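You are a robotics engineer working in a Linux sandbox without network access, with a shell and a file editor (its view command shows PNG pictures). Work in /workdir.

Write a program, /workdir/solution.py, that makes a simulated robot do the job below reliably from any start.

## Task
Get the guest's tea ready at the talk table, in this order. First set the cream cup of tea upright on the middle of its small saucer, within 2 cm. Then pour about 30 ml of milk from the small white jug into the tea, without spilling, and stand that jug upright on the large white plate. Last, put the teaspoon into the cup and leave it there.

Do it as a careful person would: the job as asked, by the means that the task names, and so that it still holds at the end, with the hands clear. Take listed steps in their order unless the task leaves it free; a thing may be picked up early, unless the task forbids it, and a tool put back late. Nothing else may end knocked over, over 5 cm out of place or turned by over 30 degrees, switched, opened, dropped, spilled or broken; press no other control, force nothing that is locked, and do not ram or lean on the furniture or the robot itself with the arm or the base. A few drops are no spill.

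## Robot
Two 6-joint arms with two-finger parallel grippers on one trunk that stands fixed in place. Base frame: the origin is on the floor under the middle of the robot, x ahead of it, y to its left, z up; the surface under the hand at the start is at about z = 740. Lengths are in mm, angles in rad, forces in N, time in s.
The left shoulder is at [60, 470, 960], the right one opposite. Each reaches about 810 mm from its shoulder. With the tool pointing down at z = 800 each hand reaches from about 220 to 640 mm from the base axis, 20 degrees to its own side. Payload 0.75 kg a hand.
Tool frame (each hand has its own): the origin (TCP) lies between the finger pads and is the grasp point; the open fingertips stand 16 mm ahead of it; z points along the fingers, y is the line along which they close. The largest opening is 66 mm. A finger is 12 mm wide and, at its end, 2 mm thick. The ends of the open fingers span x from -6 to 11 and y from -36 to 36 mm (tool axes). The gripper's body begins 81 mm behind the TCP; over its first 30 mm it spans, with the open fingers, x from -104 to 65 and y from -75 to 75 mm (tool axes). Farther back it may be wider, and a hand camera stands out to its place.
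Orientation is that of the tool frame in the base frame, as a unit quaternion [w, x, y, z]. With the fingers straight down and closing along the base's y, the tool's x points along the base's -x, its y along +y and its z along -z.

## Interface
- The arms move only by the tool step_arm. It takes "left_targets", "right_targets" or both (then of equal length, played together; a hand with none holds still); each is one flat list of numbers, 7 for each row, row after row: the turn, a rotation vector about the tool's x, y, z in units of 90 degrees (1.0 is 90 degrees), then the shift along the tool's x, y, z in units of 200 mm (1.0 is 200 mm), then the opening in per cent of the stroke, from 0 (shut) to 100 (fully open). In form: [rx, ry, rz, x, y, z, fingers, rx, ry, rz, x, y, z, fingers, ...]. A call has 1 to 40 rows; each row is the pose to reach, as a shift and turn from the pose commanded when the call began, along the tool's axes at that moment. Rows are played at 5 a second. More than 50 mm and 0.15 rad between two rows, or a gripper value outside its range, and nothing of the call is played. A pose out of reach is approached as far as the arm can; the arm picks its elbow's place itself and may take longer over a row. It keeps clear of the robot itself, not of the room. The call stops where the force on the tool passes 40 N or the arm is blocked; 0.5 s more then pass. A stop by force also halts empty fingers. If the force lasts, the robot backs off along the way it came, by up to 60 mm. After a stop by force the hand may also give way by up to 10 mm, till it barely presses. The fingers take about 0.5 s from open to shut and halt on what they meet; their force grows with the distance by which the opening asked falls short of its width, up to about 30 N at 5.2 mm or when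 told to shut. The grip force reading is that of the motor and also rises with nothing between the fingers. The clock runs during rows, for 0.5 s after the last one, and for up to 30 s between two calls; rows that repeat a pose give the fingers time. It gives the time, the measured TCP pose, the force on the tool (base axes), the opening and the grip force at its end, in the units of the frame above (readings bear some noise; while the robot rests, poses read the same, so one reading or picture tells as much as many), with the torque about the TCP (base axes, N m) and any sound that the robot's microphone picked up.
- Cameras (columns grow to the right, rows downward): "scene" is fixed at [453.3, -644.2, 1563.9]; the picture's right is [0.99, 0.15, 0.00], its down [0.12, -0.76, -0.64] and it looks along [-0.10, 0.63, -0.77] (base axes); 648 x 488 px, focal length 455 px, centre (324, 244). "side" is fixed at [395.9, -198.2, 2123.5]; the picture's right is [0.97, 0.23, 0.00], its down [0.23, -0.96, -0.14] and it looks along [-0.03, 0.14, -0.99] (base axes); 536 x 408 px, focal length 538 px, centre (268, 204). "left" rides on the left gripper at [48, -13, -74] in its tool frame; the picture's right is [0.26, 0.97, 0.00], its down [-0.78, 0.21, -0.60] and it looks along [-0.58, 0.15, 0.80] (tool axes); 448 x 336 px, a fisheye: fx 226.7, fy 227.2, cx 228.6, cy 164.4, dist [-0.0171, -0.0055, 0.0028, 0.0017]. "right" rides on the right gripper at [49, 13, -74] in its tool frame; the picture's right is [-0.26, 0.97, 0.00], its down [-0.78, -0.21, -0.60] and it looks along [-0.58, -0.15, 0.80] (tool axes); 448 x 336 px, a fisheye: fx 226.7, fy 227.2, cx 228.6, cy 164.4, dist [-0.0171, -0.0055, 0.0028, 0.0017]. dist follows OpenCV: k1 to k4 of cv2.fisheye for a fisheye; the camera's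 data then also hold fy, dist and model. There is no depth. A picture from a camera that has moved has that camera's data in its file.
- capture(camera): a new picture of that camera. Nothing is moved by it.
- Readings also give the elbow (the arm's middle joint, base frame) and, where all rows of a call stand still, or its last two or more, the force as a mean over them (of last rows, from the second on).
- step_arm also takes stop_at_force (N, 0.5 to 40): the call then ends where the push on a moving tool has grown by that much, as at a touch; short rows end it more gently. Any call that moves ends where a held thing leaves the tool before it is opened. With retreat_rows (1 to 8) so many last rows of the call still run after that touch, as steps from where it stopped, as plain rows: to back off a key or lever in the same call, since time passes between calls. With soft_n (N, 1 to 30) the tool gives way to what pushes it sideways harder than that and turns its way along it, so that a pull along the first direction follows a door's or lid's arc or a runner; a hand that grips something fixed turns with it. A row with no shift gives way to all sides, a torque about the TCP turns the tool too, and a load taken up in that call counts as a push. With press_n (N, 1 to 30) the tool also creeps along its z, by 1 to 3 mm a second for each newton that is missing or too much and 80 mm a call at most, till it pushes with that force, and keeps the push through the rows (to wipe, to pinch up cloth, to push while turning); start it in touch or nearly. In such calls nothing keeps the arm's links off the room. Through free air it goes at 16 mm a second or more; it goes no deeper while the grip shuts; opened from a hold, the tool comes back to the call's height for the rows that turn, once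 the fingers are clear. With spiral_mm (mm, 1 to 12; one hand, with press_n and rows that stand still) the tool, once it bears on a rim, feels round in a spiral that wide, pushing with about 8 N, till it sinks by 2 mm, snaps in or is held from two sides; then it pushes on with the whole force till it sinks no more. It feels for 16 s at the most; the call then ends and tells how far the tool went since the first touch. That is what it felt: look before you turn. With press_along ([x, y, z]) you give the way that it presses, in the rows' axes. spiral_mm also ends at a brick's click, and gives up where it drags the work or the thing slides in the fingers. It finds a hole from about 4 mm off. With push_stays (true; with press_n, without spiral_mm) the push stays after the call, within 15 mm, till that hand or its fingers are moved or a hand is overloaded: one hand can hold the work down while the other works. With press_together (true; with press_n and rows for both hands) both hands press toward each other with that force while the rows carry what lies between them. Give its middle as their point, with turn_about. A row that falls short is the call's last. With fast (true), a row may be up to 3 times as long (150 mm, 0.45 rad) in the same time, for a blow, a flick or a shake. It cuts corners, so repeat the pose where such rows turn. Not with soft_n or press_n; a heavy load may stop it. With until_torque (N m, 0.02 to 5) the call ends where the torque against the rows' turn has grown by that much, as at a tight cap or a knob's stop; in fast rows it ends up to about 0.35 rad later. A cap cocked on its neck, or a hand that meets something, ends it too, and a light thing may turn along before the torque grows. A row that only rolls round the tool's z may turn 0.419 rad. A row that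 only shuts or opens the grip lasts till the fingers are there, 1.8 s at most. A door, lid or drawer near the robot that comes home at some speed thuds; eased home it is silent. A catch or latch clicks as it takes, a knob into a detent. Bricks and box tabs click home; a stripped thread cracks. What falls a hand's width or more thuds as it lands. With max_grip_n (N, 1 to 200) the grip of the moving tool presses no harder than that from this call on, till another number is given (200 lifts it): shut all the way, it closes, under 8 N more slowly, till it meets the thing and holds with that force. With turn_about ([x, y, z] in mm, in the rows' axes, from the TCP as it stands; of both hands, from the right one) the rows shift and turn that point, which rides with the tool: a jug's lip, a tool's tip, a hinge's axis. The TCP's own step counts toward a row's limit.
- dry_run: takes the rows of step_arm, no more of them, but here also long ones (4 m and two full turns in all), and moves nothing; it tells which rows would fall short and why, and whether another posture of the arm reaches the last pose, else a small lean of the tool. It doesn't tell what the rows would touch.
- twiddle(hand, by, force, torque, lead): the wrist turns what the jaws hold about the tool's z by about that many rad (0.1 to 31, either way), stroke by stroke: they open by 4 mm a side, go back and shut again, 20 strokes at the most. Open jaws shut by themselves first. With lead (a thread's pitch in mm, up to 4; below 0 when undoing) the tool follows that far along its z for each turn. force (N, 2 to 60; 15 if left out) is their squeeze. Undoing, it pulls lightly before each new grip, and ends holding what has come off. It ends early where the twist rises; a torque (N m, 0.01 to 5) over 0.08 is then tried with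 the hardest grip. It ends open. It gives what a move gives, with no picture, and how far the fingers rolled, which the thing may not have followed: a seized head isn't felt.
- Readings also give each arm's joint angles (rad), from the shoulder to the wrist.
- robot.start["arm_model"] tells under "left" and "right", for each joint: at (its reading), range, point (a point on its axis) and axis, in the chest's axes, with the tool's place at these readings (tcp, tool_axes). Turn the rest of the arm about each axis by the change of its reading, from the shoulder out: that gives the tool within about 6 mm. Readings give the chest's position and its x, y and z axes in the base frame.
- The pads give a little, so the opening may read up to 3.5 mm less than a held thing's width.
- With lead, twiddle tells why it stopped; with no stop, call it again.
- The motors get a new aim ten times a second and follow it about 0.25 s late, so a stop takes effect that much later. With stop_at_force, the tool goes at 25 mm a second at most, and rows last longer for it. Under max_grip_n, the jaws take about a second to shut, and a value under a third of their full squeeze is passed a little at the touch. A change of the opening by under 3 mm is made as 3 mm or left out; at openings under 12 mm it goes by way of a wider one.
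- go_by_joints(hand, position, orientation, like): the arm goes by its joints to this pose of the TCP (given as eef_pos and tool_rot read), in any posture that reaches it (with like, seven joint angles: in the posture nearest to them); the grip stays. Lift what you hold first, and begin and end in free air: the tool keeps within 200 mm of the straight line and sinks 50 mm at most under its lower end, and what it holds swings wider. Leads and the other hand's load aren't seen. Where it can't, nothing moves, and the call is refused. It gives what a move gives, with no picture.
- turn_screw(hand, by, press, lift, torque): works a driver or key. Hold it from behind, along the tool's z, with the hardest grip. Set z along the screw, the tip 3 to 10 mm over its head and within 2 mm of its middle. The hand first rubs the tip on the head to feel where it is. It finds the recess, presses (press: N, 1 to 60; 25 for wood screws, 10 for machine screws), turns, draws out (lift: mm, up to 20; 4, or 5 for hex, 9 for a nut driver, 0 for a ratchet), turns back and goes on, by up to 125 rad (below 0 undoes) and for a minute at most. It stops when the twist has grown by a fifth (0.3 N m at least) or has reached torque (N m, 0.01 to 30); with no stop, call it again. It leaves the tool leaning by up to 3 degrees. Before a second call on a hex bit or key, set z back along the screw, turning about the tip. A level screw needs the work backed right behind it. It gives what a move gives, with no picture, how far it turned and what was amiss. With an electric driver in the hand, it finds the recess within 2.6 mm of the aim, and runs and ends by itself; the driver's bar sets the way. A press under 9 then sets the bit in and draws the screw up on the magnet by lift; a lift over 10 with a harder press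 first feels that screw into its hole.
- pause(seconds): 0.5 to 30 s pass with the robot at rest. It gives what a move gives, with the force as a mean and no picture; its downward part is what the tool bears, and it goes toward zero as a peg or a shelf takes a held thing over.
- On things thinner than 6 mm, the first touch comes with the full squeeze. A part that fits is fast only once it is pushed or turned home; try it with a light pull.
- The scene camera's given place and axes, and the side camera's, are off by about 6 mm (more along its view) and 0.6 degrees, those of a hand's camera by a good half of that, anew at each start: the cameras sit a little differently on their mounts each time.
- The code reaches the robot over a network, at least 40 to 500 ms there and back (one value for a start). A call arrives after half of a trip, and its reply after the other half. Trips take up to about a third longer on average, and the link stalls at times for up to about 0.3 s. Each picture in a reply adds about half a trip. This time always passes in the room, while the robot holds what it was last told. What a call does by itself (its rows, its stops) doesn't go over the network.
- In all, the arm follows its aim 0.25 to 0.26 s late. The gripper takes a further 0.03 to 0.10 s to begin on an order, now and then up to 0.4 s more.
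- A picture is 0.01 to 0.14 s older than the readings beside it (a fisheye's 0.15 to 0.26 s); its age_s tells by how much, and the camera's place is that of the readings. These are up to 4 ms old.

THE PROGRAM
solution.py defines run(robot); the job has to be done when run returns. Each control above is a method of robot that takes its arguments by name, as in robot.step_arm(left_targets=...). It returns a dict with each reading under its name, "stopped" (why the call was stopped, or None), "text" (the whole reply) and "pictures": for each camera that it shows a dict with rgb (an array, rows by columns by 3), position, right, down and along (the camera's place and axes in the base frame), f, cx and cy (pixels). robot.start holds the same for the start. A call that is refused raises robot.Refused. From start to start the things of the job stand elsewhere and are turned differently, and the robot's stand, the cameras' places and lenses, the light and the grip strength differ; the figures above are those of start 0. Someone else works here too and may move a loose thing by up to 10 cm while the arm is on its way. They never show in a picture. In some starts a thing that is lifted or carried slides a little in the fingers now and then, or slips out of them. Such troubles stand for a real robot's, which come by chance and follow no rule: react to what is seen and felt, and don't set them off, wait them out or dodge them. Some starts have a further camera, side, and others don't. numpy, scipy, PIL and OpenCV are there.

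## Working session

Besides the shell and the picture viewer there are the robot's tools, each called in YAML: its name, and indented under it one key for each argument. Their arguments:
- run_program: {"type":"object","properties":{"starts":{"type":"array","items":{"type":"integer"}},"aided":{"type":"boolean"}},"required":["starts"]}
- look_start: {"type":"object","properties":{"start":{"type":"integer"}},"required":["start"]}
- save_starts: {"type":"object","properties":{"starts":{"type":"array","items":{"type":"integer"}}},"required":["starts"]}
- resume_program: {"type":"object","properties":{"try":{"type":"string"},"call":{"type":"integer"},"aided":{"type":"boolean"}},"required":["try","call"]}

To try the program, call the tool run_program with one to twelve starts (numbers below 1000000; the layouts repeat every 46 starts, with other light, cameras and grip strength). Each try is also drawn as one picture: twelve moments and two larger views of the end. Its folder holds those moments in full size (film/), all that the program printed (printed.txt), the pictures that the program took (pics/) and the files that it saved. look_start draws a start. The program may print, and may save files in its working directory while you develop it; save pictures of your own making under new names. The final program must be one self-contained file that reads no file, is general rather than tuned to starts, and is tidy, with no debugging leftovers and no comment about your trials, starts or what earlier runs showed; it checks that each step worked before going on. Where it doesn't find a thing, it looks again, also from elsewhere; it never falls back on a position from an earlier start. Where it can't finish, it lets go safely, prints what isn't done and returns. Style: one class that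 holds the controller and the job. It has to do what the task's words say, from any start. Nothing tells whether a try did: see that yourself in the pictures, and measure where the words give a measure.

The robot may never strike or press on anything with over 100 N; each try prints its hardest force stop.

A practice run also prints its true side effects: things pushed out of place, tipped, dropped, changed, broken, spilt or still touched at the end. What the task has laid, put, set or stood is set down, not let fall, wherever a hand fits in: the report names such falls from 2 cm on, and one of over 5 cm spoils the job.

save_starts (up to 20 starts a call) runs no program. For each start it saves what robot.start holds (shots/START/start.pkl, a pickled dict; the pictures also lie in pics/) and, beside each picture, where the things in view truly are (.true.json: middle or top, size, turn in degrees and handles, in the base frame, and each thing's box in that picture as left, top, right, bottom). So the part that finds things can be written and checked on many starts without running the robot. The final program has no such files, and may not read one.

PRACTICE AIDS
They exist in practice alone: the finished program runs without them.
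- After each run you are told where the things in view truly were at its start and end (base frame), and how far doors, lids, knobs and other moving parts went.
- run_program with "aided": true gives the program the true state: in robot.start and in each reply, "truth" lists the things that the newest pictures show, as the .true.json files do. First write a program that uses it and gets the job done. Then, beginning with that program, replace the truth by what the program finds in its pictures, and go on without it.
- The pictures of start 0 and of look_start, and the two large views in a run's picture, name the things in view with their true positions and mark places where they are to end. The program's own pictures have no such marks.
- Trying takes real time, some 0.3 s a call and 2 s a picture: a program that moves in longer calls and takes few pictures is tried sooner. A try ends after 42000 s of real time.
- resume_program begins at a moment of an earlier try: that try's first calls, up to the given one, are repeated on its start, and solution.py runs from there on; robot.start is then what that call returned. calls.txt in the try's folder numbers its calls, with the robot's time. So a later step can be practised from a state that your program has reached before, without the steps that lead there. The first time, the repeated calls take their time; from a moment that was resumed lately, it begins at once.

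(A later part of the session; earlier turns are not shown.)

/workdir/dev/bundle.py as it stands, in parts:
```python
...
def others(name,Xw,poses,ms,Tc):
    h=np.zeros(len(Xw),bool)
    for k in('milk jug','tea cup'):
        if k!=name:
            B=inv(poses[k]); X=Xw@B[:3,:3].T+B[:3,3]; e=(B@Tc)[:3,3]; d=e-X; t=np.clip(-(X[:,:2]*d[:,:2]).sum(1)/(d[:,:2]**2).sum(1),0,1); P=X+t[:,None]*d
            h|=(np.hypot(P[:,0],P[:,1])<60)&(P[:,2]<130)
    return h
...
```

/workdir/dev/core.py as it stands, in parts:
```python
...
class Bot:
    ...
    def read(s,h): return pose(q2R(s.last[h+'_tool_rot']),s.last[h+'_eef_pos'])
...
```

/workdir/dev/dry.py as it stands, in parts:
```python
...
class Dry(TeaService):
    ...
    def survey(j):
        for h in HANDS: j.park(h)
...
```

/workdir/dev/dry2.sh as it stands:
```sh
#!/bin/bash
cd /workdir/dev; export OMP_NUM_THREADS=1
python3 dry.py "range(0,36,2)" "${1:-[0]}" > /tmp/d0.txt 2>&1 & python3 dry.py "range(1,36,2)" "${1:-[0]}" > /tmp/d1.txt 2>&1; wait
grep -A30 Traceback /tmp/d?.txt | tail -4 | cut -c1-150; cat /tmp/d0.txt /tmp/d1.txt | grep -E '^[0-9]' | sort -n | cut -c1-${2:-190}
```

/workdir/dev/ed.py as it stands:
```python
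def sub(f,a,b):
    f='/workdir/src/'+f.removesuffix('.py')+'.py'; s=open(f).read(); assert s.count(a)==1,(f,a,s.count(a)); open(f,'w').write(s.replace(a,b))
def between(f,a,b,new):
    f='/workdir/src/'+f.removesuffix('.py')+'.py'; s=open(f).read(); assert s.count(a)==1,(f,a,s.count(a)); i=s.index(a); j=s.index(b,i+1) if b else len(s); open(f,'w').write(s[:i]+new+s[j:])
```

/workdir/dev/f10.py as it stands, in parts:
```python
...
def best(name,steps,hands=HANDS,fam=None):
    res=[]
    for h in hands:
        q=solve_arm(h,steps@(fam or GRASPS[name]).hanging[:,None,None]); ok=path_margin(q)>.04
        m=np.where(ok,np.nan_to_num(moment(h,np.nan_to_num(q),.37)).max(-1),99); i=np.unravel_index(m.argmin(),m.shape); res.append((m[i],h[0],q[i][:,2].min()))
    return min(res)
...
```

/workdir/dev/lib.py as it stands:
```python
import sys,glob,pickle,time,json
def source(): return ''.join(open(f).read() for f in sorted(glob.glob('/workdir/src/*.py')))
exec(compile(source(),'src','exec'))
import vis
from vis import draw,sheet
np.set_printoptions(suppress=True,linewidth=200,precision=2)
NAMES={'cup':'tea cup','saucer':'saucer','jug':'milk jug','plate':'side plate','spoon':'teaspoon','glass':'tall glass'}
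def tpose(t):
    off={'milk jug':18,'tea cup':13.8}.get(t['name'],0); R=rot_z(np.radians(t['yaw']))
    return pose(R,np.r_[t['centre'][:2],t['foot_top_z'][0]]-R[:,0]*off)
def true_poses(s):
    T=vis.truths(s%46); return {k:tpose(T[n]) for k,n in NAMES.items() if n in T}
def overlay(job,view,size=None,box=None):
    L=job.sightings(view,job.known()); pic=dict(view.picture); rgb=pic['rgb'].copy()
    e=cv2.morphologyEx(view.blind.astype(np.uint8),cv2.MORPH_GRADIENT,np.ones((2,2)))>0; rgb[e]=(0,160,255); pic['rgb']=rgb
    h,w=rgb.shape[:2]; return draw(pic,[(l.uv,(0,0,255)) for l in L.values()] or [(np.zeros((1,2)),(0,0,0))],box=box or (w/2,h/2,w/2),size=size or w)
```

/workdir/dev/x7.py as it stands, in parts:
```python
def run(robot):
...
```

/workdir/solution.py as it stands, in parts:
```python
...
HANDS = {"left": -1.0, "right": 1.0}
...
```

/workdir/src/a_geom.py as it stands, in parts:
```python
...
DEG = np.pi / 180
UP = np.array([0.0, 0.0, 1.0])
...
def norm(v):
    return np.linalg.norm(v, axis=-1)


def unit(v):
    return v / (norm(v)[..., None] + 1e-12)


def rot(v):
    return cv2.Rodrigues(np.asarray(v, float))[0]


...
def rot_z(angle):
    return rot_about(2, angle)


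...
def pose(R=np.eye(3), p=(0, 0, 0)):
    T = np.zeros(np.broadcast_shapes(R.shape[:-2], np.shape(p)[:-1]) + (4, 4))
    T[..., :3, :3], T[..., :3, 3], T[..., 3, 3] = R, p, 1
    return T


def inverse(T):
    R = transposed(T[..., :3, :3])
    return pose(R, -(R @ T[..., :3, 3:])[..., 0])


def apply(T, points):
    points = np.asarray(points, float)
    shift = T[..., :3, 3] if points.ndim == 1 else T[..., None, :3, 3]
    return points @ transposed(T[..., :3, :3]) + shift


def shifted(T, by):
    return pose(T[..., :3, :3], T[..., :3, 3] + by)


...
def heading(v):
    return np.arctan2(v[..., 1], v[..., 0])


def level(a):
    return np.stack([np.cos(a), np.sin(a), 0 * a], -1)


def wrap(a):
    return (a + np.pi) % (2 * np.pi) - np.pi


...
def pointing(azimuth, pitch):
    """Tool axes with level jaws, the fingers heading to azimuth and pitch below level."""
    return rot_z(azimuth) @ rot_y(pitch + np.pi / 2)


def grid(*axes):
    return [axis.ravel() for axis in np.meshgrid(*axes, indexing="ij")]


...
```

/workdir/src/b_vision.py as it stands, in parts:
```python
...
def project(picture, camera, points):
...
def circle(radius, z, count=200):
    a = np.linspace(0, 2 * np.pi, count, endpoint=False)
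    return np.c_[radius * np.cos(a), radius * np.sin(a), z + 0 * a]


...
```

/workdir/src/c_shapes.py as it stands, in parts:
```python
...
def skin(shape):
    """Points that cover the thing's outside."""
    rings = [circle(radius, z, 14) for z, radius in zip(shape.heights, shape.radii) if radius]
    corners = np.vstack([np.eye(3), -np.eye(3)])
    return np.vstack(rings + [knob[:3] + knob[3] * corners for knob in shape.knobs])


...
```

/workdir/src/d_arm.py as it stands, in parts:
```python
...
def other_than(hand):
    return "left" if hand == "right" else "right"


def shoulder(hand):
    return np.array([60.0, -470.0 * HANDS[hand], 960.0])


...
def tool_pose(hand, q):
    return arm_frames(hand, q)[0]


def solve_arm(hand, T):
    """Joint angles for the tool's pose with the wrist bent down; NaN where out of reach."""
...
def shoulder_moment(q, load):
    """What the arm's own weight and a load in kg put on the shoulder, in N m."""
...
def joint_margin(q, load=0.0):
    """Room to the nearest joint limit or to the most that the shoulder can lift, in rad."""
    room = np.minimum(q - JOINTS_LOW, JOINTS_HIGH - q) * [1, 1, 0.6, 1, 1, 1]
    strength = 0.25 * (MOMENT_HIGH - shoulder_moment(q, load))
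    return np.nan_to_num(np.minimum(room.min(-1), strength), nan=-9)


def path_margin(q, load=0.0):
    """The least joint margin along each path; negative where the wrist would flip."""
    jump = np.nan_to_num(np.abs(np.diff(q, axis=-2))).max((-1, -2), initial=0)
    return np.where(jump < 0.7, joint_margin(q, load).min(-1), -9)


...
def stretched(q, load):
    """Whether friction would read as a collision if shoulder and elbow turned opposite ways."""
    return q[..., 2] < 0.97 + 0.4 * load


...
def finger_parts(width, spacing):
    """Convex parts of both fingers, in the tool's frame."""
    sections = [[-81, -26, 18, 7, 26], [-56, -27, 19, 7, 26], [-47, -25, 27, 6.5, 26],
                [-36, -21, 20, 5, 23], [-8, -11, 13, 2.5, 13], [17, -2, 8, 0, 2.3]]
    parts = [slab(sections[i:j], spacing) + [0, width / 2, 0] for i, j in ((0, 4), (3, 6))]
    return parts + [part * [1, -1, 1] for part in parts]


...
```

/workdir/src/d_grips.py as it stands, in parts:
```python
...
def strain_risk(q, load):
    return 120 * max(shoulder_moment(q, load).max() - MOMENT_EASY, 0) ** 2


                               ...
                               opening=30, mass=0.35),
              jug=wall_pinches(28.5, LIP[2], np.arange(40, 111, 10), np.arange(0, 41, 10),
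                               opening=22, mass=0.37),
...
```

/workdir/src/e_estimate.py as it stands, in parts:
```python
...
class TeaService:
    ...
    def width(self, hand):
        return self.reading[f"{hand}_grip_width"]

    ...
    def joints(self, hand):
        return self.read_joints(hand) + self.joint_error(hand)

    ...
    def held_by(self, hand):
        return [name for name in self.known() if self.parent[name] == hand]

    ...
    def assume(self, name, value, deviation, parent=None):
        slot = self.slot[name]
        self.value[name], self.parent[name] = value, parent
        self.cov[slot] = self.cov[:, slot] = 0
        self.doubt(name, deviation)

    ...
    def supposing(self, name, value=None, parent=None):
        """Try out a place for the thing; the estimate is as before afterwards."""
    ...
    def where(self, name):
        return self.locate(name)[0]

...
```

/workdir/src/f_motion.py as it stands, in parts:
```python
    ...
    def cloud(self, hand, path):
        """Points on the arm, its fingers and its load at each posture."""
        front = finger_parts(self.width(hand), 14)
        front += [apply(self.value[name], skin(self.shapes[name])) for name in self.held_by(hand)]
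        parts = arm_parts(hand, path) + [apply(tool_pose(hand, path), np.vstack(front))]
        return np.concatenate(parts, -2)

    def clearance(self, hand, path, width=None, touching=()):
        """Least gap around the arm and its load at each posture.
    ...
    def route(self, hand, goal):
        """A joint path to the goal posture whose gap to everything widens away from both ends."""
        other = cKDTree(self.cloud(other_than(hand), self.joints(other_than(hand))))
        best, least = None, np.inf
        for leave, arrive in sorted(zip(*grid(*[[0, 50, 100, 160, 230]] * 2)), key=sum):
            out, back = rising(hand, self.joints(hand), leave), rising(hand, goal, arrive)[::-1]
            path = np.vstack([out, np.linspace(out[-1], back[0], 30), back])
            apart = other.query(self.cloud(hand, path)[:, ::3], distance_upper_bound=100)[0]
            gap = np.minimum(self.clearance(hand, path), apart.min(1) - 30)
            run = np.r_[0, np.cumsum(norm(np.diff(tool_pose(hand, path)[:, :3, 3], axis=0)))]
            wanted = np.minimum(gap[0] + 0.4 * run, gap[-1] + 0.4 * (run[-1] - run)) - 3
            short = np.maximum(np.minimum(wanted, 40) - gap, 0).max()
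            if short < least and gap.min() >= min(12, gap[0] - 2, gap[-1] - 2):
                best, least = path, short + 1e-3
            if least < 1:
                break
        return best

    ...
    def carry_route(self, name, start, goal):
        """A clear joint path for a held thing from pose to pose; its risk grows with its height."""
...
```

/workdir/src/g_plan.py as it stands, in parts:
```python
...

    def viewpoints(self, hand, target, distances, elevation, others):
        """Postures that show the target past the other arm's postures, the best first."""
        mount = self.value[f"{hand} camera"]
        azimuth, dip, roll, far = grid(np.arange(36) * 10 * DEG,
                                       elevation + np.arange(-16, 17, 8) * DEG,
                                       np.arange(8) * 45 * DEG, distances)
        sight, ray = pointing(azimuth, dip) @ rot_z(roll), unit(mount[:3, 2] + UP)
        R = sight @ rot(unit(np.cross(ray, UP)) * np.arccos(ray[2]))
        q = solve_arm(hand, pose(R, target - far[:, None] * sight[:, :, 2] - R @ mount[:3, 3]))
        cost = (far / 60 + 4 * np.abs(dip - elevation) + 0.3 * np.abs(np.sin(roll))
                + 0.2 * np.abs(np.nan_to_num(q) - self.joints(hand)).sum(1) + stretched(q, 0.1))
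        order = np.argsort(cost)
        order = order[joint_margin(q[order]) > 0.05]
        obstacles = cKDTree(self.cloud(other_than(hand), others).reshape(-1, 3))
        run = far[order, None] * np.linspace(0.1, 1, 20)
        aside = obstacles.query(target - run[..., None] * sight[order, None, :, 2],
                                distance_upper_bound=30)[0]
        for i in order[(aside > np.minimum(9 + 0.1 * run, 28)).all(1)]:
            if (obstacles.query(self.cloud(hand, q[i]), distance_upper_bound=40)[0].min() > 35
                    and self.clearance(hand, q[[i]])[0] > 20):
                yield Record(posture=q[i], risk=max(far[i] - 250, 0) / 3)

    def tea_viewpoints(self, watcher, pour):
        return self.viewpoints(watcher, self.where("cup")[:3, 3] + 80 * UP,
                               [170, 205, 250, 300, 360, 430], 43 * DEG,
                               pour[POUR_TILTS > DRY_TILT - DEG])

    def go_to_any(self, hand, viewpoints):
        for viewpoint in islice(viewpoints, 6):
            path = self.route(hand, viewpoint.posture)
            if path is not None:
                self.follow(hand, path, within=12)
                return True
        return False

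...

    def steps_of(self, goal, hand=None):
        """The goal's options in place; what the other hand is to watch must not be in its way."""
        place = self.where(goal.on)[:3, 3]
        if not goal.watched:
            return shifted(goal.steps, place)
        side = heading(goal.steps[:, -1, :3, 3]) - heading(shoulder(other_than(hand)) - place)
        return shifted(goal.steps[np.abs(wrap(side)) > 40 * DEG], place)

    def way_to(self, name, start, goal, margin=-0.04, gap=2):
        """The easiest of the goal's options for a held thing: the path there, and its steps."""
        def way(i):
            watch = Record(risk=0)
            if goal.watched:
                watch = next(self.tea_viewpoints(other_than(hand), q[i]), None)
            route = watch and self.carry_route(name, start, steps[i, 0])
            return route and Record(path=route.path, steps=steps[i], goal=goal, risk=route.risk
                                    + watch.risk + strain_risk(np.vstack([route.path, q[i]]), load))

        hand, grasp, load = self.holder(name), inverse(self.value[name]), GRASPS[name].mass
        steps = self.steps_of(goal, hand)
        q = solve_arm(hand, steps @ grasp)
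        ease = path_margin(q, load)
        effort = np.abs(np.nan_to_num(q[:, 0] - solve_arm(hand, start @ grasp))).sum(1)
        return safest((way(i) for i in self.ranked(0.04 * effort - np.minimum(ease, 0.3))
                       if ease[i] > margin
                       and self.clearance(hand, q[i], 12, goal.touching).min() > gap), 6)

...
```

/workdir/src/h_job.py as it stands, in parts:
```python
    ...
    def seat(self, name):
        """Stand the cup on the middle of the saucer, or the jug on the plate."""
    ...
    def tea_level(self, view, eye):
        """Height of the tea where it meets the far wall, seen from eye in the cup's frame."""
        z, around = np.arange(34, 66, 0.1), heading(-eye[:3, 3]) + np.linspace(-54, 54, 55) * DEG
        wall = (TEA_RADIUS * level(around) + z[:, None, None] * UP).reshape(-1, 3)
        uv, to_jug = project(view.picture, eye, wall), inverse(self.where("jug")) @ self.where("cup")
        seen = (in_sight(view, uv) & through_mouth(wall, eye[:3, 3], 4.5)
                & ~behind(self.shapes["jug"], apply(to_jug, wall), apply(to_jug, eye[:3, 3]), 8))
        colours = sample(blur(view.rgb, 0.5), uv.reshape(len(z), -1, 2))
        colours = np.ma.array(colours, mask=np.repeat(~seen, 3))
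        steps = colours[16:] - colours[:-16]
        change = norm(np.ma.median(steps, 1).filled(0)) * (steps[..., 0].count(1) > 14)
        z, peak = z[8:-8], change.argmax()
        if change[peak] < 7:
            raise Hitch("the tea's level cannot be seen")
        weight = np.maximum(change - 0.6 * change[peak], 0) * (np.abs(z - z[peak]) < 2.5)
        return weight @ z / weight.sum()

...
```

```bash
cd /workdir; export OMP_NUM_THREADS=1; grep -c "or_relay" src/*.py | grep -v ':0'; cd dev; cat > f11.py <<'E'
from dry import *
s=int(sys.argv[1]); j=Dry(s,0); j.survey(); j.seat('cup'); F=GRASPS['jug']; res=[]
for h in HANDS:
    steps=j.steps_of(POURING,h); q=solve_arm(h,steps@F.hanging[:,None,None]); ok=path_margin(q)>.04
    m=np.where(ok,np.nan_to_num(shoulder_moment(q,.37)).max(-1),99)
    for k in np.argsort(m.ravel())[:14]:
        g,o=np.unravel_index(k,m.shape)
        if m[g,o]>14: break
        z=F.poses[g][:3,2]
        with j.supposing('jug',inverse(F.hanging[g]),h):
            c=j.clearance(h,q[g,o],12); w=next(j.tea_viewpoints(other_than(h),q[g,o]),None)
        print(h,f"M{m[g,o]:.2f} at{shoulder_moment(q[g,o],.37).argmax()*5} sector{heading(apply(F.poses[g],PAD))/DEG:.0f} pitch{np.arcsin(-z[2])/DEG:.0f} clear{c.min():.0f} watch{w and round(w.risk)}",shoulder_moment(q[g,o],.37)[::2].round(1))
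E
python3 f11.py 7
```

```text
src/g_plan.py:1
src/h_job.py:2
right M12.57 at35 sector-27 pitch50 clear-34 watch0 [11.8 11.5 11.5 12.2 12.5 12.4 12.4 12.4]
right M12.82 at35 sector49 pitch60 clear2 watchNone [10.7 10.4 10.6 12.2 12.7 12.6 12.5 12.5]
right M12.86 at35 sector-29 pitch60 clear-34 watch0 [10.5 10.3 10.5 12.1 12.8 12.6 12.6 12.6]
right M12.86 at35 sector-29 pitch60 clear-34 watch0 [12.3 11.9 11.8 12.6 12.8 12.6 12.6 12.6]
right M12.88 at35 sector49 pitch60 clear4 watchNone [10.8 10.5 10.6 12.2 12.7 12.6 12.5 12.5]
right M12.88 at35 sector-49 pitch60 clear-35 watch0 [10.9 10.5 10.7 12.3 12.7 12.6 12.5 12.5]
right M12.90 at35 sector39 pitch60 clear10 watch17 [10.9 10.5 10.7 12.3 12.8 12.6 12.5 12.5]
right M12.91 at35 sector-39 pitch60 clear-35 watch0 [11.  10.6 10.7 12.3 12.8 12.6 12.5 12.4]
right M12.98 at35 sector29 pitch60 clear10 watchNone [11.1 10.7 10.8 12.4 12.8 12.6 12.5 12.4]
right M13.00 at35 sector-29 pitch60 clear-35 watch0 [11.2 10.8 10.9 12.4 12.8 12.6 12.5 12.4]
right M13.09 at35 sector73 pitch70 clear2 watchNone [11.7 11.1 11.2 12.6 12.9 12.7 12.6 12.5]
right M13.10 at35 sector-83 pitch70 clear-32 watch0 [11.7 11.2 11.2 12.7 12.9 12.7 12.6 12.6]
right M13.12 at35 sector93 pitch70 clear-3 watchNone [12.4 11.7 11.7 12.9 12.9 12.7 12.6 12.6]
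right M13.12 at35 sector-93 pitch70 clear-31 watch0 [12.5 11.8 11.7 12.9 12.9 12.7 12.6 12.6]
```

```bash
cd /workdir/dev; export OMP_NUM_THREADS=1; cat > f11.py <<'E'
from dry import *
np.set_printoptions(precision=2,suppress=True,linewidth=200)
s=int(sys.argv[1]); j=Dry(s,0); j.survey(); j.seat('cup'); F=GRASPS['jug']; res=[]
h=sys.argv[2]
steps=j.steps_of(POURING,h); q=solve_arm(h,steps@F.hanging[:,None,None])
m=np.nan_to_num(shoulder_moment(q,.37),nan=99).max(-1); seen=set()
for k in np.argsort(m.ravel()):
    g,o=np.unravel_index(k,m.shape)
    if m[g,o]>12.85 or len(seen)>22: break
    z=F.poses[g][:3,2]; sec=round(heading(apply(F.poses[g],PAD))/DEG); hd=round(wrap(heading(steps[o,-1,:3,0])-heading(j.where('cup')[:3,3]-shoulder(h)))/DEG)
    with j.supposing('jug',inverse(F.hanging[g]),h): c=j.clearance(h,q[g,o],12)
    key=(sec,round(z[2],1),hd,F.poses[g][2,0]>0)
    if key in seen or c.min()<0: continue
    seen.add(key)
    print(f"M{m[g,o]:.2f} at{shoulder_moment(q[g,o],.37).argmax()*5} sector{sec} pitch{np.arcsin(-z[2])/DEG:.0f} cam{'up' if F.poses[g][2,0]>0 else 'dn'} handle{hd} clear{c.min():.0f} jm{path_margin(q[g,o]):.2f}",'lo',q[g,o].min(0)[2:],'hi',q[g,o].max(0)[2:])
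E
python3 f11.py 7 right
```

```text
M12.61 at35 sector37 pitch50 camup handle53 clear8 jm-9.00 lo [ 1.09 -0.13  0.21 -3.07] hi [1.37 2.53 1.04 3.13]
M12.66 at35 sector27 pitch50 camup handle53 clear10 jm-9.00 lo [ 1.17 -0.53  0.04 -2.7 ] hi [1.74 2.6  0.92 2.53]
M12.66 at35 sector37 pitch50 camdn handle53 clear9 jm-9.00 lo [ 1.16 -0.1   0.15 -2.07] hi [1.75 2.52 1.04 0.01]
M12.67 at35 sector47 pitch50 camdn handle53 clear1 jm-0.00 lo [ 1.14  0.39  0.27 -2.15] hi [ 1.75  2.44  1.14 -0.64]
M12.70 at35 sector27 pitch50 camdn handle53 clear10 jm-9.00 lo [ 1.14 -0.5   0.06 -1.97] hi [1.72 2.58 0.91 0.55]
M12.79 at35 sector47 pitch50 camdn handle38 clear1 jm-9.00 lo [ 1.16 -0.33  0.01 -2.56] hi [1.67 2.8  1.05 0.35]
M12.82 at35 sector49 pitch60 camup handle53 clear2 jm-0.06 lo [0.86 0.04 0.48 1.13] hi [1.22 2.22 1.03 2.91]
M12.82 at35 sector37 pitch50 camup handle38 clear8 jm-9.00 lo [ 1.15 -2.07  0.06 -2.41] hi [1.64 3.13 0.96 1.01]
M12.83 at35 sector39 pitch60 camup handle53 clear10 jm-0.29 lo [ 1.03 -0.09  0.31  1.25] hi [1.63 2.27 0.93 3.14]
```

```bash
cd /workdir; export OMP_NUM_THREADS=1; cat > /tmp/e.py <<'E'
import sys; sys.path.insert(0,'dev')
from ed import *
between('g_plan','    def steps_of(','    def way_to(','''    def steps_of(self, goal, hand=None):
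        """The goal's options in place. A pour leaves the watching hand room, and spares a far arm."""
        place = self.where(goal.on)[:3, 3]
        if not goal.watched:
            return shifted(goal.steps, place)
        side = heading(goal.steps[:, -1, :3, 3]) - heading(shoulder(other_than(hand)) - place)
        steps, home = goal.steps[np.abs(wrap(side)) > 15 * DEG], (shoulder(hand) - place) * [1, 1, 0]
        across = steps[..., :3, 1]
        nearer = np.interp(norm(home), [630, 680], [0, 14]) * (across @ unit(home))
        return shifted(steps, place + across * nearer[..., None])

''')
sub('d_grips','np.arange(40, 111, 10), np.arange(0, 41, 10),','np.arange(40, 111, 10), np.r_[0:31:10, 35, 40],')
E
python3 /tmp/e.py; cd dev; python3 f11.py 7 right | head -12; python3 dry.py "[7,15]" & python3 dry.py "[10,22,4]"; wait
```

```text
M12.24 at35 sector27 pitch50 camup handle68 clear12 jm-0.19 lo [ 1.24 -0.01  0.27  1.4 ] hi [1.54 2.23 1.07 3.04]
M12.29 at35 sector37 pitch50 camup handle68 clear12 jm0.03 lo [1.2  0.79 0.32 1.29] hi [1.82 2.2  1.19 1.99]
M12.30 at35 sector27 pitch50 camdn handle68 clear12 jm-0.02 lo [ 1.22  0.32  0.23 -1.73] hi [ 1.82  2.22  1.07 -0.52]
M12.34 at35 sector37 pitch50 camdn handle68 clear12 jm0.04 lo [ 1.18  0.34  0.39 -1.84] hi [ 1.51  2.19  1.19 -0.6 ]
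M12.36 at35 sector28 pitch55 camup handle68 clear12 jm-0.21 lo [ 1.16 -0.03  0.38  1.5 ] hi [1.46 2.1  1.05 3.06]
M12.37 at70 sector27 pitch50 camup handle83 clear12 jm0.01 lo [1.08 0.64 0.39 1.64] hi [1.59 1.92 1.25 2.14]
M12.39 at35 sector38 pitch55 camup handle68 clear12 jm0.05 lo [1.14 0.47 0.4  1.37] hi [1.76 2.08 1.16 2.3 ]
M12.42 at70 sector47 pitch50 camup handle68 clear2 jm-0.06 lo [1.08 0.61 0.5  1.2 ] hi [1.5  2.15 1.29 2.13]
M12.42 at70 sector27 pitch50 camdn handle83 clear12 jm0.01 lo [ 1.05  0.6   0.41 -1.48] hi [ 1.57  1.91  1.25 -0.96]
M12.43 at35 sector37 pitch50 camup handle53 clear11 jm-9.00 lo [ 1.14 -0.16  0.18 -3.11] hi [1.41 2.55 1.06 2.98]
M12.43 at35 sector28 pitch55 camdn handle68 clear12 jm0.08 lo [ 1.13  0.14  0.33 -1.62] hi [ 1.75  2.08  1.04 -0.33]
M12.44 at35 sector47 pitch50 camdn handle68 clear9 jm-0.05 lo [ 1.07  0.88  0.47 -1.93] hi [ 1.76  2.14  1.29 -1.4 ]
10 0 cup:l50 jug:r80 jug:l55 watch170/43 m0.10 side140 jug:r50 spoon:r90 top42 q0.88 M12.3 n80 372s cpu13 
22 0 cup:l50 jug:r60 jug:l55 watch250/27 m0.07 side-40 jug:r60 spoon:l90 top57 q0.79 M12.2 n124 420s cpu8 
4 0 cup:l60 cup:r50 jug:r60 jug:r60 watch170/43 m0.16 side-130 spoon:l90 top50 q0.92 M12.1 n90 389s cpu10 
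7 0 cup:l70 cup:r50 HITCH(no hand can take the jug to the cup) HITCH(no hand can take the jug to the cup) HITCH(no hand can take the jug to the cup) HITCH(no hand can take the jug to the cup) HITCH(no hand can take the jug to the cup) top38 q1.03 M12.2 n27 119s cpu45 Not done, as no hand can take the jug to the cup: pour 30 ml of milk i
15 0 cup:l50 jug:r50 jug:l55 watch170/43 m0.06 side120 jug:r70 spoon:l90 top50 q0.84 M12.3 n95 396s cpu15 
```

```bash
cd /workdir/dev; export OMP_NUM_THREADS=1; python3 - <<'E'
s=open('f11.py').read()
s=s.replace("c=j.clearance(h,q[g,o],12)","c=j.clearance(h,q[g,o],12); w=path_margin(q[g,o])>0 and next(j.tea_viewpoints(other_than(h),q[g,o]),None)").replace("or c.min()<0:","or c.min()<0 or path_margin(q[g,o])<0:").replace(",'lo',q[g,o].min(0)[2:],'hi',q[g,o].max(0)[2:]",",'watch',w and round(w.risk)").replace("heading(steps[o,-1,:3,0])-","heading(steps[o,-1,:3,0])-")
open('f11.py','w').write(s)
E
python3 f11.py 7 right
```

```text
M12.29 at35 sector37 pitch50 camup handle68 clear12 jm0.03 watch None
M12.30 at35 sector27 pitch50 camdn handle68 clear12 jm0.04 watch None
M12.34 at35 sector37 pitch50 camdn handle68 clear12 jm0.04 watch None
M12.36 at35 sector28 pitch55 camup handle68 clear12 jm0.06 watch None
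M12.37 at70 sector27 pitch50 camup handle83 clear12 jm0.01 watch 0
M12.39 at35 sector38 pitch55 camup handle68 clear12 jm0.05 watch None
M12.42 at70 sector27 pitch50 camdn handle83 clear12 jm0.01 watch 0
M12.43 at35 sector28 pitch55 camdn handle68 clear12 jm0.08 watch None
M12.44 at35 sector47 pitch50 camup handle53 clear2 jm0.01 watch None
M12.45 at35 sector38 pitch55 camdn handle68 clear12 jm0.05 watch None
M12.47 at70 sector28 pitch55 camup handle83 clear12 jm0.00 watch 0
M12.48 at35 sector47 pitch50 camdn handle53 clear9 jm0.02 watch None
M12.52 at35 sector39 pitch60 camup handle68 clear12 jm0.05 watch None
M12.52 at35 sector48 pitch55 camup handle53 clear9 jm0.04 watch None
M12.57 at35 sector48 pitch55 camdn handle53 clear11 jm0.05 watch None
M12.57 at35 sector38 pitch55 camdn handle53 clear11 jm0.05 watch None
M12.59 at35 sector39 pitch60 camdn handle68 clear12 jm0.06 watch None
M12.59 at35 sector29 pitch60 camdn handle68 clear12 jm0.11 watch None
M12.62 at35 sector49 pitch60 camup handle53 clear11 jm0.05 watch None
M12.66 at35 sector59 pitch60 camup handle53 clear1 jm0.01 watch None
M12.68 at35 sector49 pitch60 camdn handle53 clear11 jm0.08 watch None
M12.71 at35 sector59 pitch60 camdn handle53 clear4 jm0.02 watch None
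M12.71 at35 sector39 pitch60 camdn handle53 clear11 jm0.05 watch None
```

```bash
cd /workdir; export OMP_NUM_THREADS=1; cat > /tmp/e.py <<'E'
import sys; sys.path.insert(0,'dev')
from ed import *
between('g_plan','    def viewpoints(','    def go_to_any(','''    def viewpoints(self, hand, target, distances, elevation, others, marks):
        """Postures that show the target past the other arm's postures, the best first.

        Of the marks, given from the target with x along the view, over half must be in sight.
        """
        mount = self.value[f"{hand} camera"]
        azimuth, dip, roll, far = grid(np.arange(36) * 10 * DEG,
                                       elevation + np.arange(-16, 17, 8) * DEG,
                                       np.arange(8) * 45 * DEG, distances)
        sight, ray = pointing(azimuth, dip) @ rot_z(roll), unit(mount[:3, 2] + UP)
        R = sight @ rot(unit(np.cross(ray, UP)) * np.arccos(ray[2]))
        eyes = target - far[:, None] * sight[:, :, 2]
        q = solve_arm(hand, pose(R, eyes - R @ mount[:3, 3]))
        cost = (far / 60 + 4 * np.abs(dip - elevation) + 0.3 * np.abs(np.sin(roll))
                + 0.2 * np.abs(np.nan_to_num(q) - self.joints(hand)).sum(1) + stretched(q, 0.1))
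        order = np.argsort(cost)
        obstacles = cKDTree(self.cloud(other_than(hand), others).reshape(-1, 3))
        for i in order[joint_margin(q[order]) > 0.02]:
            rays = np.linspace(apply(pose(rot_z(azimuth[i]), target), marks), eyes[i], 21)
            aside = obstacles.query(rays, distance_upper_bound=30)[0]
            shown = (aside > np.clip(0.16 * norm(rays - rays[0]), 11, 28)).all(0).mean()
            if (shown > 0.5 and self.clearance(hand, q[[i]])[0] > 20
                    and obstacles.query(self.cloud(hand, q[i]), distance_upper_bound=40)[0].min() > 35):
                yield Record(posture=q[i], risk=max(far[i] - 250, 0) / 3 + 20 * max(0.8 - shown, 0))

    def tea_viewpoints(self, watcher, pour):
        far_wall = TEA_RADIUS * level(np.linspace(-48, 48, 9) * DEG) + (TEA_LEVEL - 76) * UP
        return self.viewpoints(watcher, self.where("cup")[:3, 3] + 80 * UP,
                               [170, 205, 250, 300, 360, 430], 43 * DEG,
                               pour[POUR_TILTS > DRY_TILT - DEG], far_wall)

''')
sub('g_plan','''self.joints(other_than(hand))))

    def steps_of''','''self.joints(other_than(hand)), [0 * UP]))

    def steps_of''')
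E
python3 /tmp/e.py; cd dev; python3 f11.py 7 right | head -12; python3 dry.py "[7,15]" & python3 dry.py "[10,22,4]"; wait
```

```text
M12.29 at35 sector37 pitch50 camup handle68 clear12 jm0.03 watch None
M12.30 at35 sector27 pitch50 camdn handle68 clear12 jm0.04 watch None
M12.34 at35 sector37 pitch50 camdn handle68 clear12 jm0.04 watch None
M12.36 at35 sector28 pitch55 camup handle68 clear12 jm0.06 watch None
M12.37 at70 sector27 pitch50 camup handle83 clear12 jm0.01 watch 3
M12.39 at35 sector38 pitch55 camup handle68 clear12 jm0.05 watch None
M12.42 at70 sector27 pitch50 camdn handle83 clear12 jm0.01 watch 3
M12.43 at35 sector28 pitch55 camdn handle68 clear12 jm0.08 watch None
M12.44 at35 sector47 pitch50 camup handle53 clear2 jm0.01 watch None
M12.45 at35 sector38 pitch55 camdn handle68 clear12 jm0.05 watch None
M12.47 at70 sector28 pitch55 camup handle83 clear12 jm0.00 watch 3
M12.48 at35 sector47 pitch50 camdn handle53 clear9 jm0.02 watch None
10 0 cup:l50 jug:r80 jug:l55 watch170/43 m0.10 side140 jug:r50 spoon:r90 top42 q0.88 M12.3 n80 372s cpu13 
22 0 cup:l50 jug:r60 jug:l55 watch250/27 m0.07 side-40 jug:r60 spoon:l90 top57 q0.79 M12.2 n124 420s cpu18 
4 0 cup:l60 cup:r50 jug:r60 jug:r70 watch170/43 m0.12 side-115 spoon:l90 top51 q0.76 M12.3 n116 427s cpu34 
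7 0 cup:l70 cup:r50 HITCH(no hand can take the jug to the cup) HITCH(no hand can take the jug to the cup) HITCH(no hand can take the jug to the cup) HITCH(no hand can take the jug to the cup) HITCH(no hand can take the jug to the cup) top38 q1.03 M12.2 n27 119s cpu147 Not done, as no hand can take the jug to the cup: pour 30 ml of milk i
15 0 cup:l50 jug:r50 jug:l55 watch170/43 m0.06 side120 jug:r70 spoon:l90 top50 q0.84 M12.3 n95 396s cpu15 
```

```bash
cd /workdir/dev; export OMP_NUM_THREADS=1; cat > f12.py <<'E'
from dry import *
np.set_printoptions(precision=2,suppress=True,linewidth=200)
s=int(sys.argv[1]); j=Dry(s,0); j.survey(); j.seat('cup'); F=GRASPS['jug']; h=sys.argv[2]; w=other_than(h)
steps=j.steps_of(POURING,h); q=solve_arm(h,steps@F.hanging[:,None,None]); m=np.where(path_margin(q)>.03,np.nan_to_num(shoulder_moment(q,.37),nan=99).max(-1),99)
for k in np.argsort(m.ravel()):
    g,o=np.unravel_index(k,m.shape)
    with j.supposing('jug',inverse(F.hanging[g]),h):
        if j.clearance(h,q[g,o],12).min()>5: break
j.assume('jug',inverse(F.hanging[g]),STANDING,h); others=q[g,o][POUR_TILTS>DRY_TILT-DEG]
print(m[g,o],'handle az',heading(steps[o,-1,:3,0])/DEG,'tool az',heading(-tool_pose(h,others)[:,:3,2])/DEG)
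target=j.where('cup')[:3,3]+80*UP; marks=TEA_RADIUS*level(np.linspace(-48,48,9)*DEG)+(TEA_LEVEL-76)*UP; mount=j.value[w+' camera']
azimuth,dip,roll,far=grid(np.arange(36)*10*DEG,np.arange(27,68,8)*DEG,np.arange(8)*45*DEG,[170,205,250,300,360,430])
sight,ray=pointing(azimuth,dip)@rot_z(roll),unit(mount[:3,2]+UP); R=sight@rot(unit(np.cross(ray,UP))*np.arccos(ray[2])); eyes=target-far[:,None]*sight[:,:,2]; Q=solve_arm(w,pose(R,eyes-R@mount[:3,3])); ok=joint_margin(Q)>.02
ob=cKDTree(j.cloud(h,others).reshape(-1,3))
for a in range(100,200,10):
    row=[]
    for e in range(27,68,8):
        I=np.flatnonzero(ok&(np.abs(wrap(azimuth+np.pi-a*DEG))<.01)&(np.abs(dip-e*DEG)<.01)); best=None
        for i in I:
            rays=np.linspace(apply(pose(rot_z(azimuth[i]),target),marks),eyes[i],21); sh=(ob.query(rays,distance_upper_bound=30)[0]>np.clip(.16*norm(rays-rays[0]),11,28)).all(0).sum()
            r=(bool(ob.query(j.cloud(w,Q[i]))[0].min()>35),sh,-far[i]); best=max(best or r,r)
        row.append(f'{"+" if best[0] else "x"}{best[1]}@{-best[2]}' if best else '   -  ')
    print(a,*row)
E
python3 f12.py 7 right
```

```text
12.290876240928402 handle az 105.0 tool az [-104.56 -103.71 -103.08 -102.65 -102.4  -102.34 -102.45 -102.75]
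100 +0@300 +0@300 +0@300 +0@300 +0@300    -  
110 +0@300 +0@300 +0@300 +0@300 +0@300    -  
120 +0@300 +0@300 +0@300 +0@300 +0@300 +0@300
130 +0@300 +0@300 +0@300 +0@300 +0@300    -  
140 +0@300 +0@300 +0@300 +0@300 +0@300 +0@300
150 +0@300 +0@300 +0@300 +0@300 +0@300 +0@360
160 +0@300 +0@300 +0@300 +0@300 +0@360    -  
170 +0@300 +0@360 +0@360 +0@360 +0@360    -  
180 +0@300 +0@360 +0@360 +0@360    -      -  
190 +0@360 +0@360    -      -      -      -  
```

```bash
cd /workdir; export OMP_NUM_THREADS=1; cat > /tmp/e.py <<'E'
import sys; sys.path.insert(0,'dev')
from ed import *
sub('f_motion','''        front = finger_parts(self.width(hand), 14)
        front += [apply(self.value[name], skin(self.shapes[name])) for name in self.held_by(hand)]
''','''        front = [apply(self.value[name], skin(self.shapes[name])) for name in self.held_by(hand)]
        front += finger_parts(6 if front else self.width(hand), 14)
''')
E
python3 /tmp/e.py; cd dev; cat >> f12.py <<'E'
import matplotlib
E
sed -i '$d' f12.py; cat >> f12.py <<'E'
ims=[]
for a,e in((180,27),(180,43),(150,27),(150,43),(120,27),(60,35)):
    R=pointing((a+180)*DEG,e*DEG)@rot_z(np.pi/2); cam=pose(R,target-300*R[:,2]); pic=dict(f=450,cx=160,cy=160); im=np.full((320,320,3),255,np.uint8)
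    for qq,col in((others[3],(200,0,0)),(others[5],(0,0,200))):
        for p in project(pic,cam,j.cloud(h,qq)): cv2.circle(im,tuple(p.astype(int).tolist()),2,col,-1)
    for c,col in((circle(*CUP_RIM),(0,0,0)),(circle(39.7,48),(0,160,0))): cv2.polylines(im,[project(pic,cam,apply(j.where('cup'),c)).astype(np.int32)],True,col)
    cv2.putText(im,f'{a}/{e}',(5,15),0,.5,(0,0,0)); ims.append(im)
cv2.imwrite('v.png',np.vstack([np.hstack(ims[:3]),np.hstack(ims[3:])]))
E
python3 f12.py 7 right
```

```text
12.290876240928402 handle az 105.0 tool az [-104.56 -103.71 -103.08 -102.65 -102.4  -102.34 -102.45 -102.75]
100 +0@300 +0@300 +0@300 +0@300 +0@300    -  
110 +0@300 +0@300 +0@300 +0@300 +0@300    -  
120 +0@300 +0@300 +0@300 +0@300 +0@300 +2@360
130 +0@300 +0@300 +0@300 +0@300 +0@300    -  
140 +0@250 +0@300 +0@300 +0@300 +0@300 +0@300
150 +2@430 +0@300 +0@300 +0@300 +0@300 +0@360
160 +0@250 +0@250 +0@300 +0@300 +0@360    -  
170 +0@300 +0@360 +0@360 +0@360 +0@360    -  
180 +0@300 +0@360 +0@360 +0@360    -      -  
190 +0@360 +0@360    -      -      -      -  
```

View /workdir/dev/v.png

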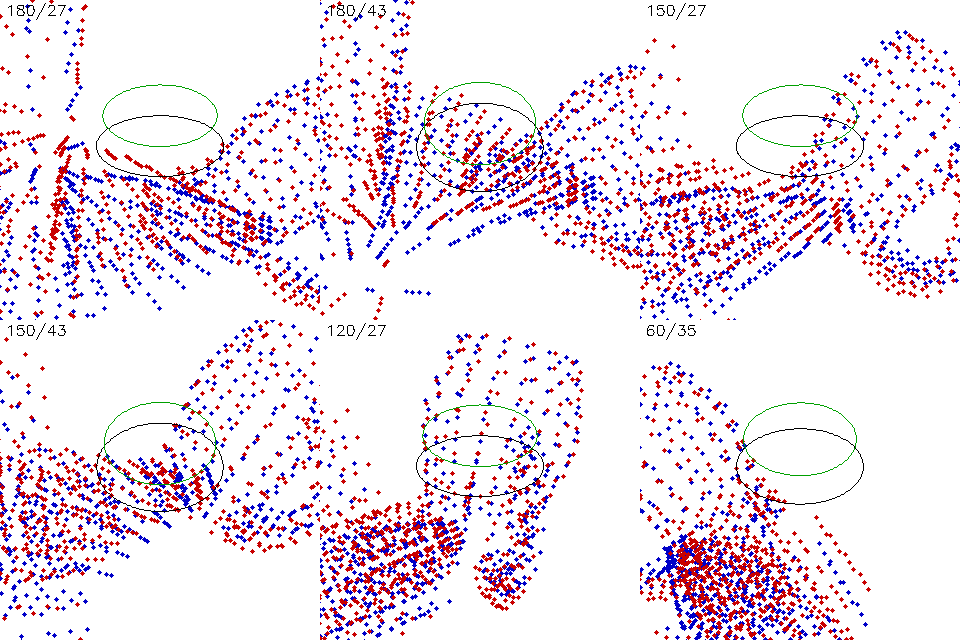

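```bash
cd /workdir; export OMP_NUM_THREADS=1; sed -i 's/np.clip(.16\*norm(rays-rays\[0\]),11,28)/np.clip(.09*norm(rays-rays[0]),8,25)/; s/np.arange(27,68,8)/np.arange(19,60,4)/; s/range(27,68,8)/range(19,40,4)/; s/^ims=\[\]/sys.exit()/' dev/f12.py; cd dev; python3 f12.py 7 right | tail -6
```

```text
140 +3@300 +3@430 +2@360 +2@300 +1@430 +0@300
150 +5@250 +5@430 +4@430 +2@300 +0@300 +0@300
160 +8@360 +7@430 +5@430 +1@360 +0@250 +0@300
170 +9@250 +9@300 +5@430 +0@300 +0@360 +0@360
180 +7@360 +5@300 +4@430 +0@360 +0@360 +0@360
190 +1@360 +0@360 +0@360 +0@360 +0@360    -  
```

```bash
cd /workdir; export OMP_NUM_THREADS=1; cat > /tmp/e.py <<'E'
import sys; sys.path.insert(0,'dev')
from ed import *
sub('g_plan','''                                       elevation + np.arange(-16, 17, 8) * DEG,
''','''                                       elevation + np.array([-22, -18, -13, -7, 0, 8, 16]) * DEG,
''')
sub('g_plan','np.clip(0.16 * norm(rays - rays[0]), 11, 28)','np.clip(0.09 * norm(rays - rays[0]), 8, 25)')
sub('g_plan','np.linspace(-48, 48, 9)','np.linspace(-36, 36, 9)')
sub('g_plan','+ 20 * max(0.8 - shown, 0))','+ 40 * max(0.85 - shown, 0))')
sub('g_plan','''            if (shown > 0.5 and''','''            if (shown > 0.6 and''')
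sub('g_plan','over half must be in sight','most must be in sight')
sub('g_plan','''        return self.viewpoints(watcher, self.where("cup")[:3, 3] + 80 * UP,
                               [170, 205, 250, 300, 360, 430], 43 * DEG,
                               pour[POUR_TILTS > DRY_TILT - DEG], far_wall)
''','''        found = self.viewpoints(watcher, self.where("cup")[:3, 3] + 80 * UP,
                                [170, 205, 250, 300, 360, 430], 43 * DEG,
                                pour[POUR_TILTS > DRY_TILT - DEG], far_wall)
        return sorted(islice(found, 12), key=lambda viewpoint: viewpoint.risk)
''')
sub('g_plan','''            watch = Record(risk=0)
            if goal.watched:
                watch = next(self.tea_viewpoints(other_than(hand), q[i]), None)
            route = watch and self.carry_route(name, start, steps[i, 0])
            return route and Record(path=route.path, steps=steps[i], goal=goal, risk=route.risk
                                    + watch.risk + strain_risk(np.vstack([route.path, q[i]]), load))
''','''            views = self.tea_viewpoints(other_than(hand), q[i]) if goal.watched else [Record(risk=0)]
            route = views and self.carry_route(name, start, steps[i, 0])
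            return route and Record(path=route.path, steps=steps[i], goal=goal, risk=route.risk
                                    + views[0].risk + strain_risk(np.vstack([route.path, q[i]]), load))
''')
sub('h_job','count(1) > 14)','count(1) > 10)')
E
python3 /tmp/e.py; dev/dry2.sh "[0]" 150 | awk '{print}' | sed 's/ spoon:[a-z0-9]*//'
```

```text
0 0 cup:l60 jug:r80 watch250/25 m0.25 side-60 top42 q0.88 M11.8 n55 246s cpu6 
1 0 cup:l60 jug:r60 jug:l80 watch205/43 m0.20 side105 jug:r55 top42 q0.95 M12.1 n86 407s cpu22 
2 0 cup:l70 jug:r80 watch250/21 m0.10 side45 top51 q0.81 M12.2 n81 293s cpu14 
3 0 cup:l50 jug:r70 watch250/30 m0.17 side-55 top50 q0.93 M12.1 n68 285s cpu8 
4 0 cup:l60 cup:r50 jug:r70 jug:r60 watch250/25 m0.16 side35 top42 q0.85 M12.0 n91 402s cpu24 
5 0 cup:l80 cup:r50 jug:r55 watch250/25 m0.13 side35 top42 q0.87 M12.3 n74 335s cpu10 
6 0 cup:r50 jug:r80 HITCH(no camera can watch the tea) HITCH(no camera can watch the tea) HITCH(no camera can watch the tea) HITCH(no camera can watch
7 0 cup:l70 cup:r50 jug:r60 jug:r55 watch250/30 m-0.00 side40 top42 q0.82 M12.5 n101 376s cpu98 
8 0 cup:l50 cup:r50 jug:r55 jug:r70 HITCH(no camera can watch the tea) HITCH(no camera can watch the tea) HITCH(no camera can watch the tea) HITCH(no 
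9 0 cup:l60 jug:r70 jug:l70 HITCH(no camera can watch the tea) HITCH(no camera can watch the tea) HITCH(no camera can watch the tea) HITCH(no camera c
10 0 cup:l50 jug:r80 jug:l55 watch170/43 m0.10 side140 jug:r50 top42 q0.88 M12.3 n80 372s cpu23 
11 0 cup:l70 jug:r50 jug:r70 watch250/25 m0.10 side-50 top47 q0.77 M12.5 n72 312s cpu40 
12 0 cup:l60 jug:r55 jug:l80 watch250/30 m0.24 side65 jug:r50 top42 q0.63 M12.0 n99 416s cpu7 
13 0 cup:l50 jug:r50 watch170/43 m0.02 side-120 top42 q1.08 M12.3 n53 257s cpu4 
14 0 cup:r50 jug:r70 watch170/30 m0.31 side-160 top35 q0.78 M11.5 n57 233s cpu3 
15 0 cup:l50 jug:r50 jug:l55 watch170/43 m0.06 side120 jug:r70 top50 q0.84 M12.3 n95 396s cpu28 
16 0 cup:l50 jug:r60 watch205/36 m0.12 side80 top42 q0.89 M12.2 n58 246s cpu8 
17 0 cup:l70 cup:r60 jug:r80 watch205/36 m0.23 side-90 top42 q0.78 M11.7 n70 295s cpu5 
18 0 cup:l60 jug:r60 watch170/36 m0.10 side-155 top36 q0.92 M11.7 n66 273s cpu3 
19 0 cup:l70 jug:r80 jug:l55 watch205/30 m0.21 side-70 jug:r70 top42 q0.87 M11.7 n93 389s cpu10 
20 0 cup:l60 jug:r60 watch250/25 m0.15 side45 top55 q0.97 M12.3 n63 262s cpu10 
21 0 cup:l50 jug:r60 watch170/43 m0.32 side-145 top42 q1.04 M12.1 n49 229s cpu2 
22 0 cup:l50 jug:r60 jug:l55 watch250/25 m-0.00 side-40 jug:r60 top57 q0.79 M12.3 n121 413s cpu19 
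23 0 cup:l60 jug:r70 watch170/43 m0.28 side-120 top42 q0.87 M11.3 n56 240s cpu2 
24 0 cup:l70 jug:r50 jug:l55 watch170/43 m0.17 side130 jug:r50 top53 q0.74 M11.7 n104 449s cpu14 
25 0 cup:l60 jug:r80 watch170/43 m0.30 side-120 top42 q1.18 M11.1 n47 222s cpu3 
26 0 cup:l50 jug:r50 watch170/43 m0.03 side-120 top42 q1.16 M12.3 n53 265s cpu15 
27 0 cup:l60 jug:r70 jug:l70 watch170/30 m0.15 side155 jug:r80 top47 q0.84 M11.9 n88 348s cpu12 
28 0 cup:l50 jug:r70 HITCH(no camera can watch the tea) HITCH(no camera can watch the tea) HITCH(no camera can watch the tea) HITCH(no camera can watc
29 0 cup:l50 jug:r80 watch205/43 m0.30 side-125 top42 q1.02 M11.8 n50 241s cpu4 
30 0 cup:r50 jug:r80 watch170/36 m0.27 side-115 top41 q1.16 M11.6 n50 231s cpu3 
31 0 cup:l60 jug:r55 jug:l70 watch205/43 m0.25 side105 jug:r55 top42 q0.95 M11.9 n80 370s cpu6 
32 0 cup:l50 jug:r80 watch205/30 m0.04 side-60 top51 q0.98 M12.2 n83 326s cpu6 
33 0 cup:l60 jug:r70 watch170/36 m0.31 side-95 top42 q0.93 M11.5 n51 241s cpu3 
34 0 cup:l50 jug:r55 watch250/36 m0.09 side50 top44 q0.94 M12.3 n61 299s cpu19 
35 0 cup:l60 jug:r70 jug:r60 watch250/25 m0.13 side45 top59 q0.74 M12.1 n78 333s cpu29 
```

```bash
cd /workdir/dev; export OMP_NUM_THREADS=1; cat > f13.py <<'E'
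from dry import *
np.set_printoptions(precision=2,suppress=True,linewidth=200)
class D(Dry):
    def go_to_any(j,h,vs):
        vs=list(islice(vs,12)); print('n',len(vs),'now',j.joints(h))
        for v in vs[:4]:
            other=cKDTree(j.cloud(other_than(h),j.joints(other_than(h)))); path=np.linspace(j.joints(h),v.posture,12); e=(tool_pose(h,v.posture)@j.value[h+' camera'])[:3,3]
            print(v.posture,e.round(),round(v.risk),j.route(h,v.posture) is not None,'apart',other.query(j.cloud(h,path))[0].min(1).round(),'clear',j.clearance(h,path).round())
        sys.exit()
for s in eval(sys.argv[1]):
    try: D(s,0).run()
    except SystemExit: pass
E
python3 f13.py "[6,28]" & python3 f13.py "[9]" > /tmp/o; wait; cat /tmp/o
```

```text
n 12 now [-0.43 -0.48  2.13  0.    1.49 -0.08]
[ 1.19  0.85  1.49 -2.04  0.85 -0.75] [363. -24. 928.] 0 False apart [520. 503. 476. 439. 383. 324. 261. 177. 101.  39.   9.  36.] clear [100.  78.  51.  22. -13. -19.   6.  83. 102.  66.   9.  35.]
[ 1.26  0.96  1.24 -1.74  0.98 -0.98] [350. -52. 928.] 0 False apart [520. 499. 469. 425. 361. 296. 232. 145.  71.  14.   7.  44.] clear [100.  74.  46.  17. -12. -17.  40. 103. 100.  42.  11.  32.]
[ 1.19  0.83  1.48 -1.96  0.82 -0.1 ] [375.   6. 912.] 0 False apart [520. 504. 476. 441. 390. 323. 254. 179.  86.  44.  14.  36.] clear [100.  74.  47.  15. -16. -24.  19.  90. 102.  52.  11.  39.]
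[ 1.25  0.72  1.65 -2.02  0.9  -0.72] [330.  -5. 950.] 0 False apart [520. 501. 473. 434. 378. 322. 261. 180. 118.  53.  38.  64.] clear [100.  80.  57.  22.   1. -20.   4.  77. 104. 101.  46.  46.]
n 12 now [-0.43 -0.48  2.13  0.    1.49 -0.08]
[ 1.31  0.62  1.83 -1.9   1.01 -1.39] [285.   6. 950.] 0 False apart [478. 449. 414. 359. 305. 259. 191. 134.  93.  42.  26.  49.] clear [100.  88.  59.  24.   6.  -1.  -7.  58. 107.  42.  36.  28.]
[ 1.37  0.74  1.57 -1.64  1.14 -1.58] [281. -32. 950.] 0 False apart [478. 447. 406. 350. 291. 238. 168. 106.  69.  19.  12.  36.] clear [100.  84.  53.  19.   6.  -9.  25.  91. 100.  18.  27.  28.]
[ 1.32  0.65  1.82 -1.85  1.09 -0.7 ] [295.  42. 950.] 3 False apart [478. 449. 418. 368. 308. 250. 195. 124.  63.  53.  30.  42.] clear [100.  85.  62.  31.   7.   1.   2.  63. 100.  73.  31.  29.]
[ 1.21  0.53  2.03 -2.24  0.92 -1.18] [295.  42. 950.] 3 False apart [478. 453. 426. 374. 327. 286. 222. 166. 121.  65.  25.  52.] clear [100.  87.  56.  26.  12.   0. -16.  24. 109. 106.  25.  38.]
n 12 now [-0.43 -0.48  2.13  0.    1.49 -0.08]
[ 1.33  0.76  1.58 -1.65  1.19 -0.85] [304. -18. 950.] 0 False apart [475. 444. 411. 356. 293. 230. 173. 103.  42.  38.  16.  41.] clear [100.  81.  56.  24.   8.  -9.  22.  83.  41.  37.  31.  37.]
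[ 1.26  0.61  1.86 -1.96  0.98 -1.36] [304. -18. 950.] 0 False apart [475. 446. 410. 357. 306. 261. 194. 140.  98.  46.  29.  54.] clear [100.  88.  61.  26.   8.  -2. -18.  43. 107.  46.  36.  38.]
[ 1.32  0.73  1.61 -1.68  1.11 -1.55] [300.  20. 950.] 0 False apart [475. 444. 402. 347. 290. 240. 170. 111.  73.  23.  15.  48.] clear [100.  84.  54.  21.   6.  -9.  13.  77. 104.  23.  28.  34.]
[ 1.15  0.45  1.95 -2.04  0.65 -2.13] [304. -18. 950.] 0 False apart [475. 450. 409. 363. 325. 272. 224. 185. 126.  60.  32.  37.] clear [100.  92.  55.  20.  16.  -7.  -3.  36. 107. 106.  32.  63.]
```

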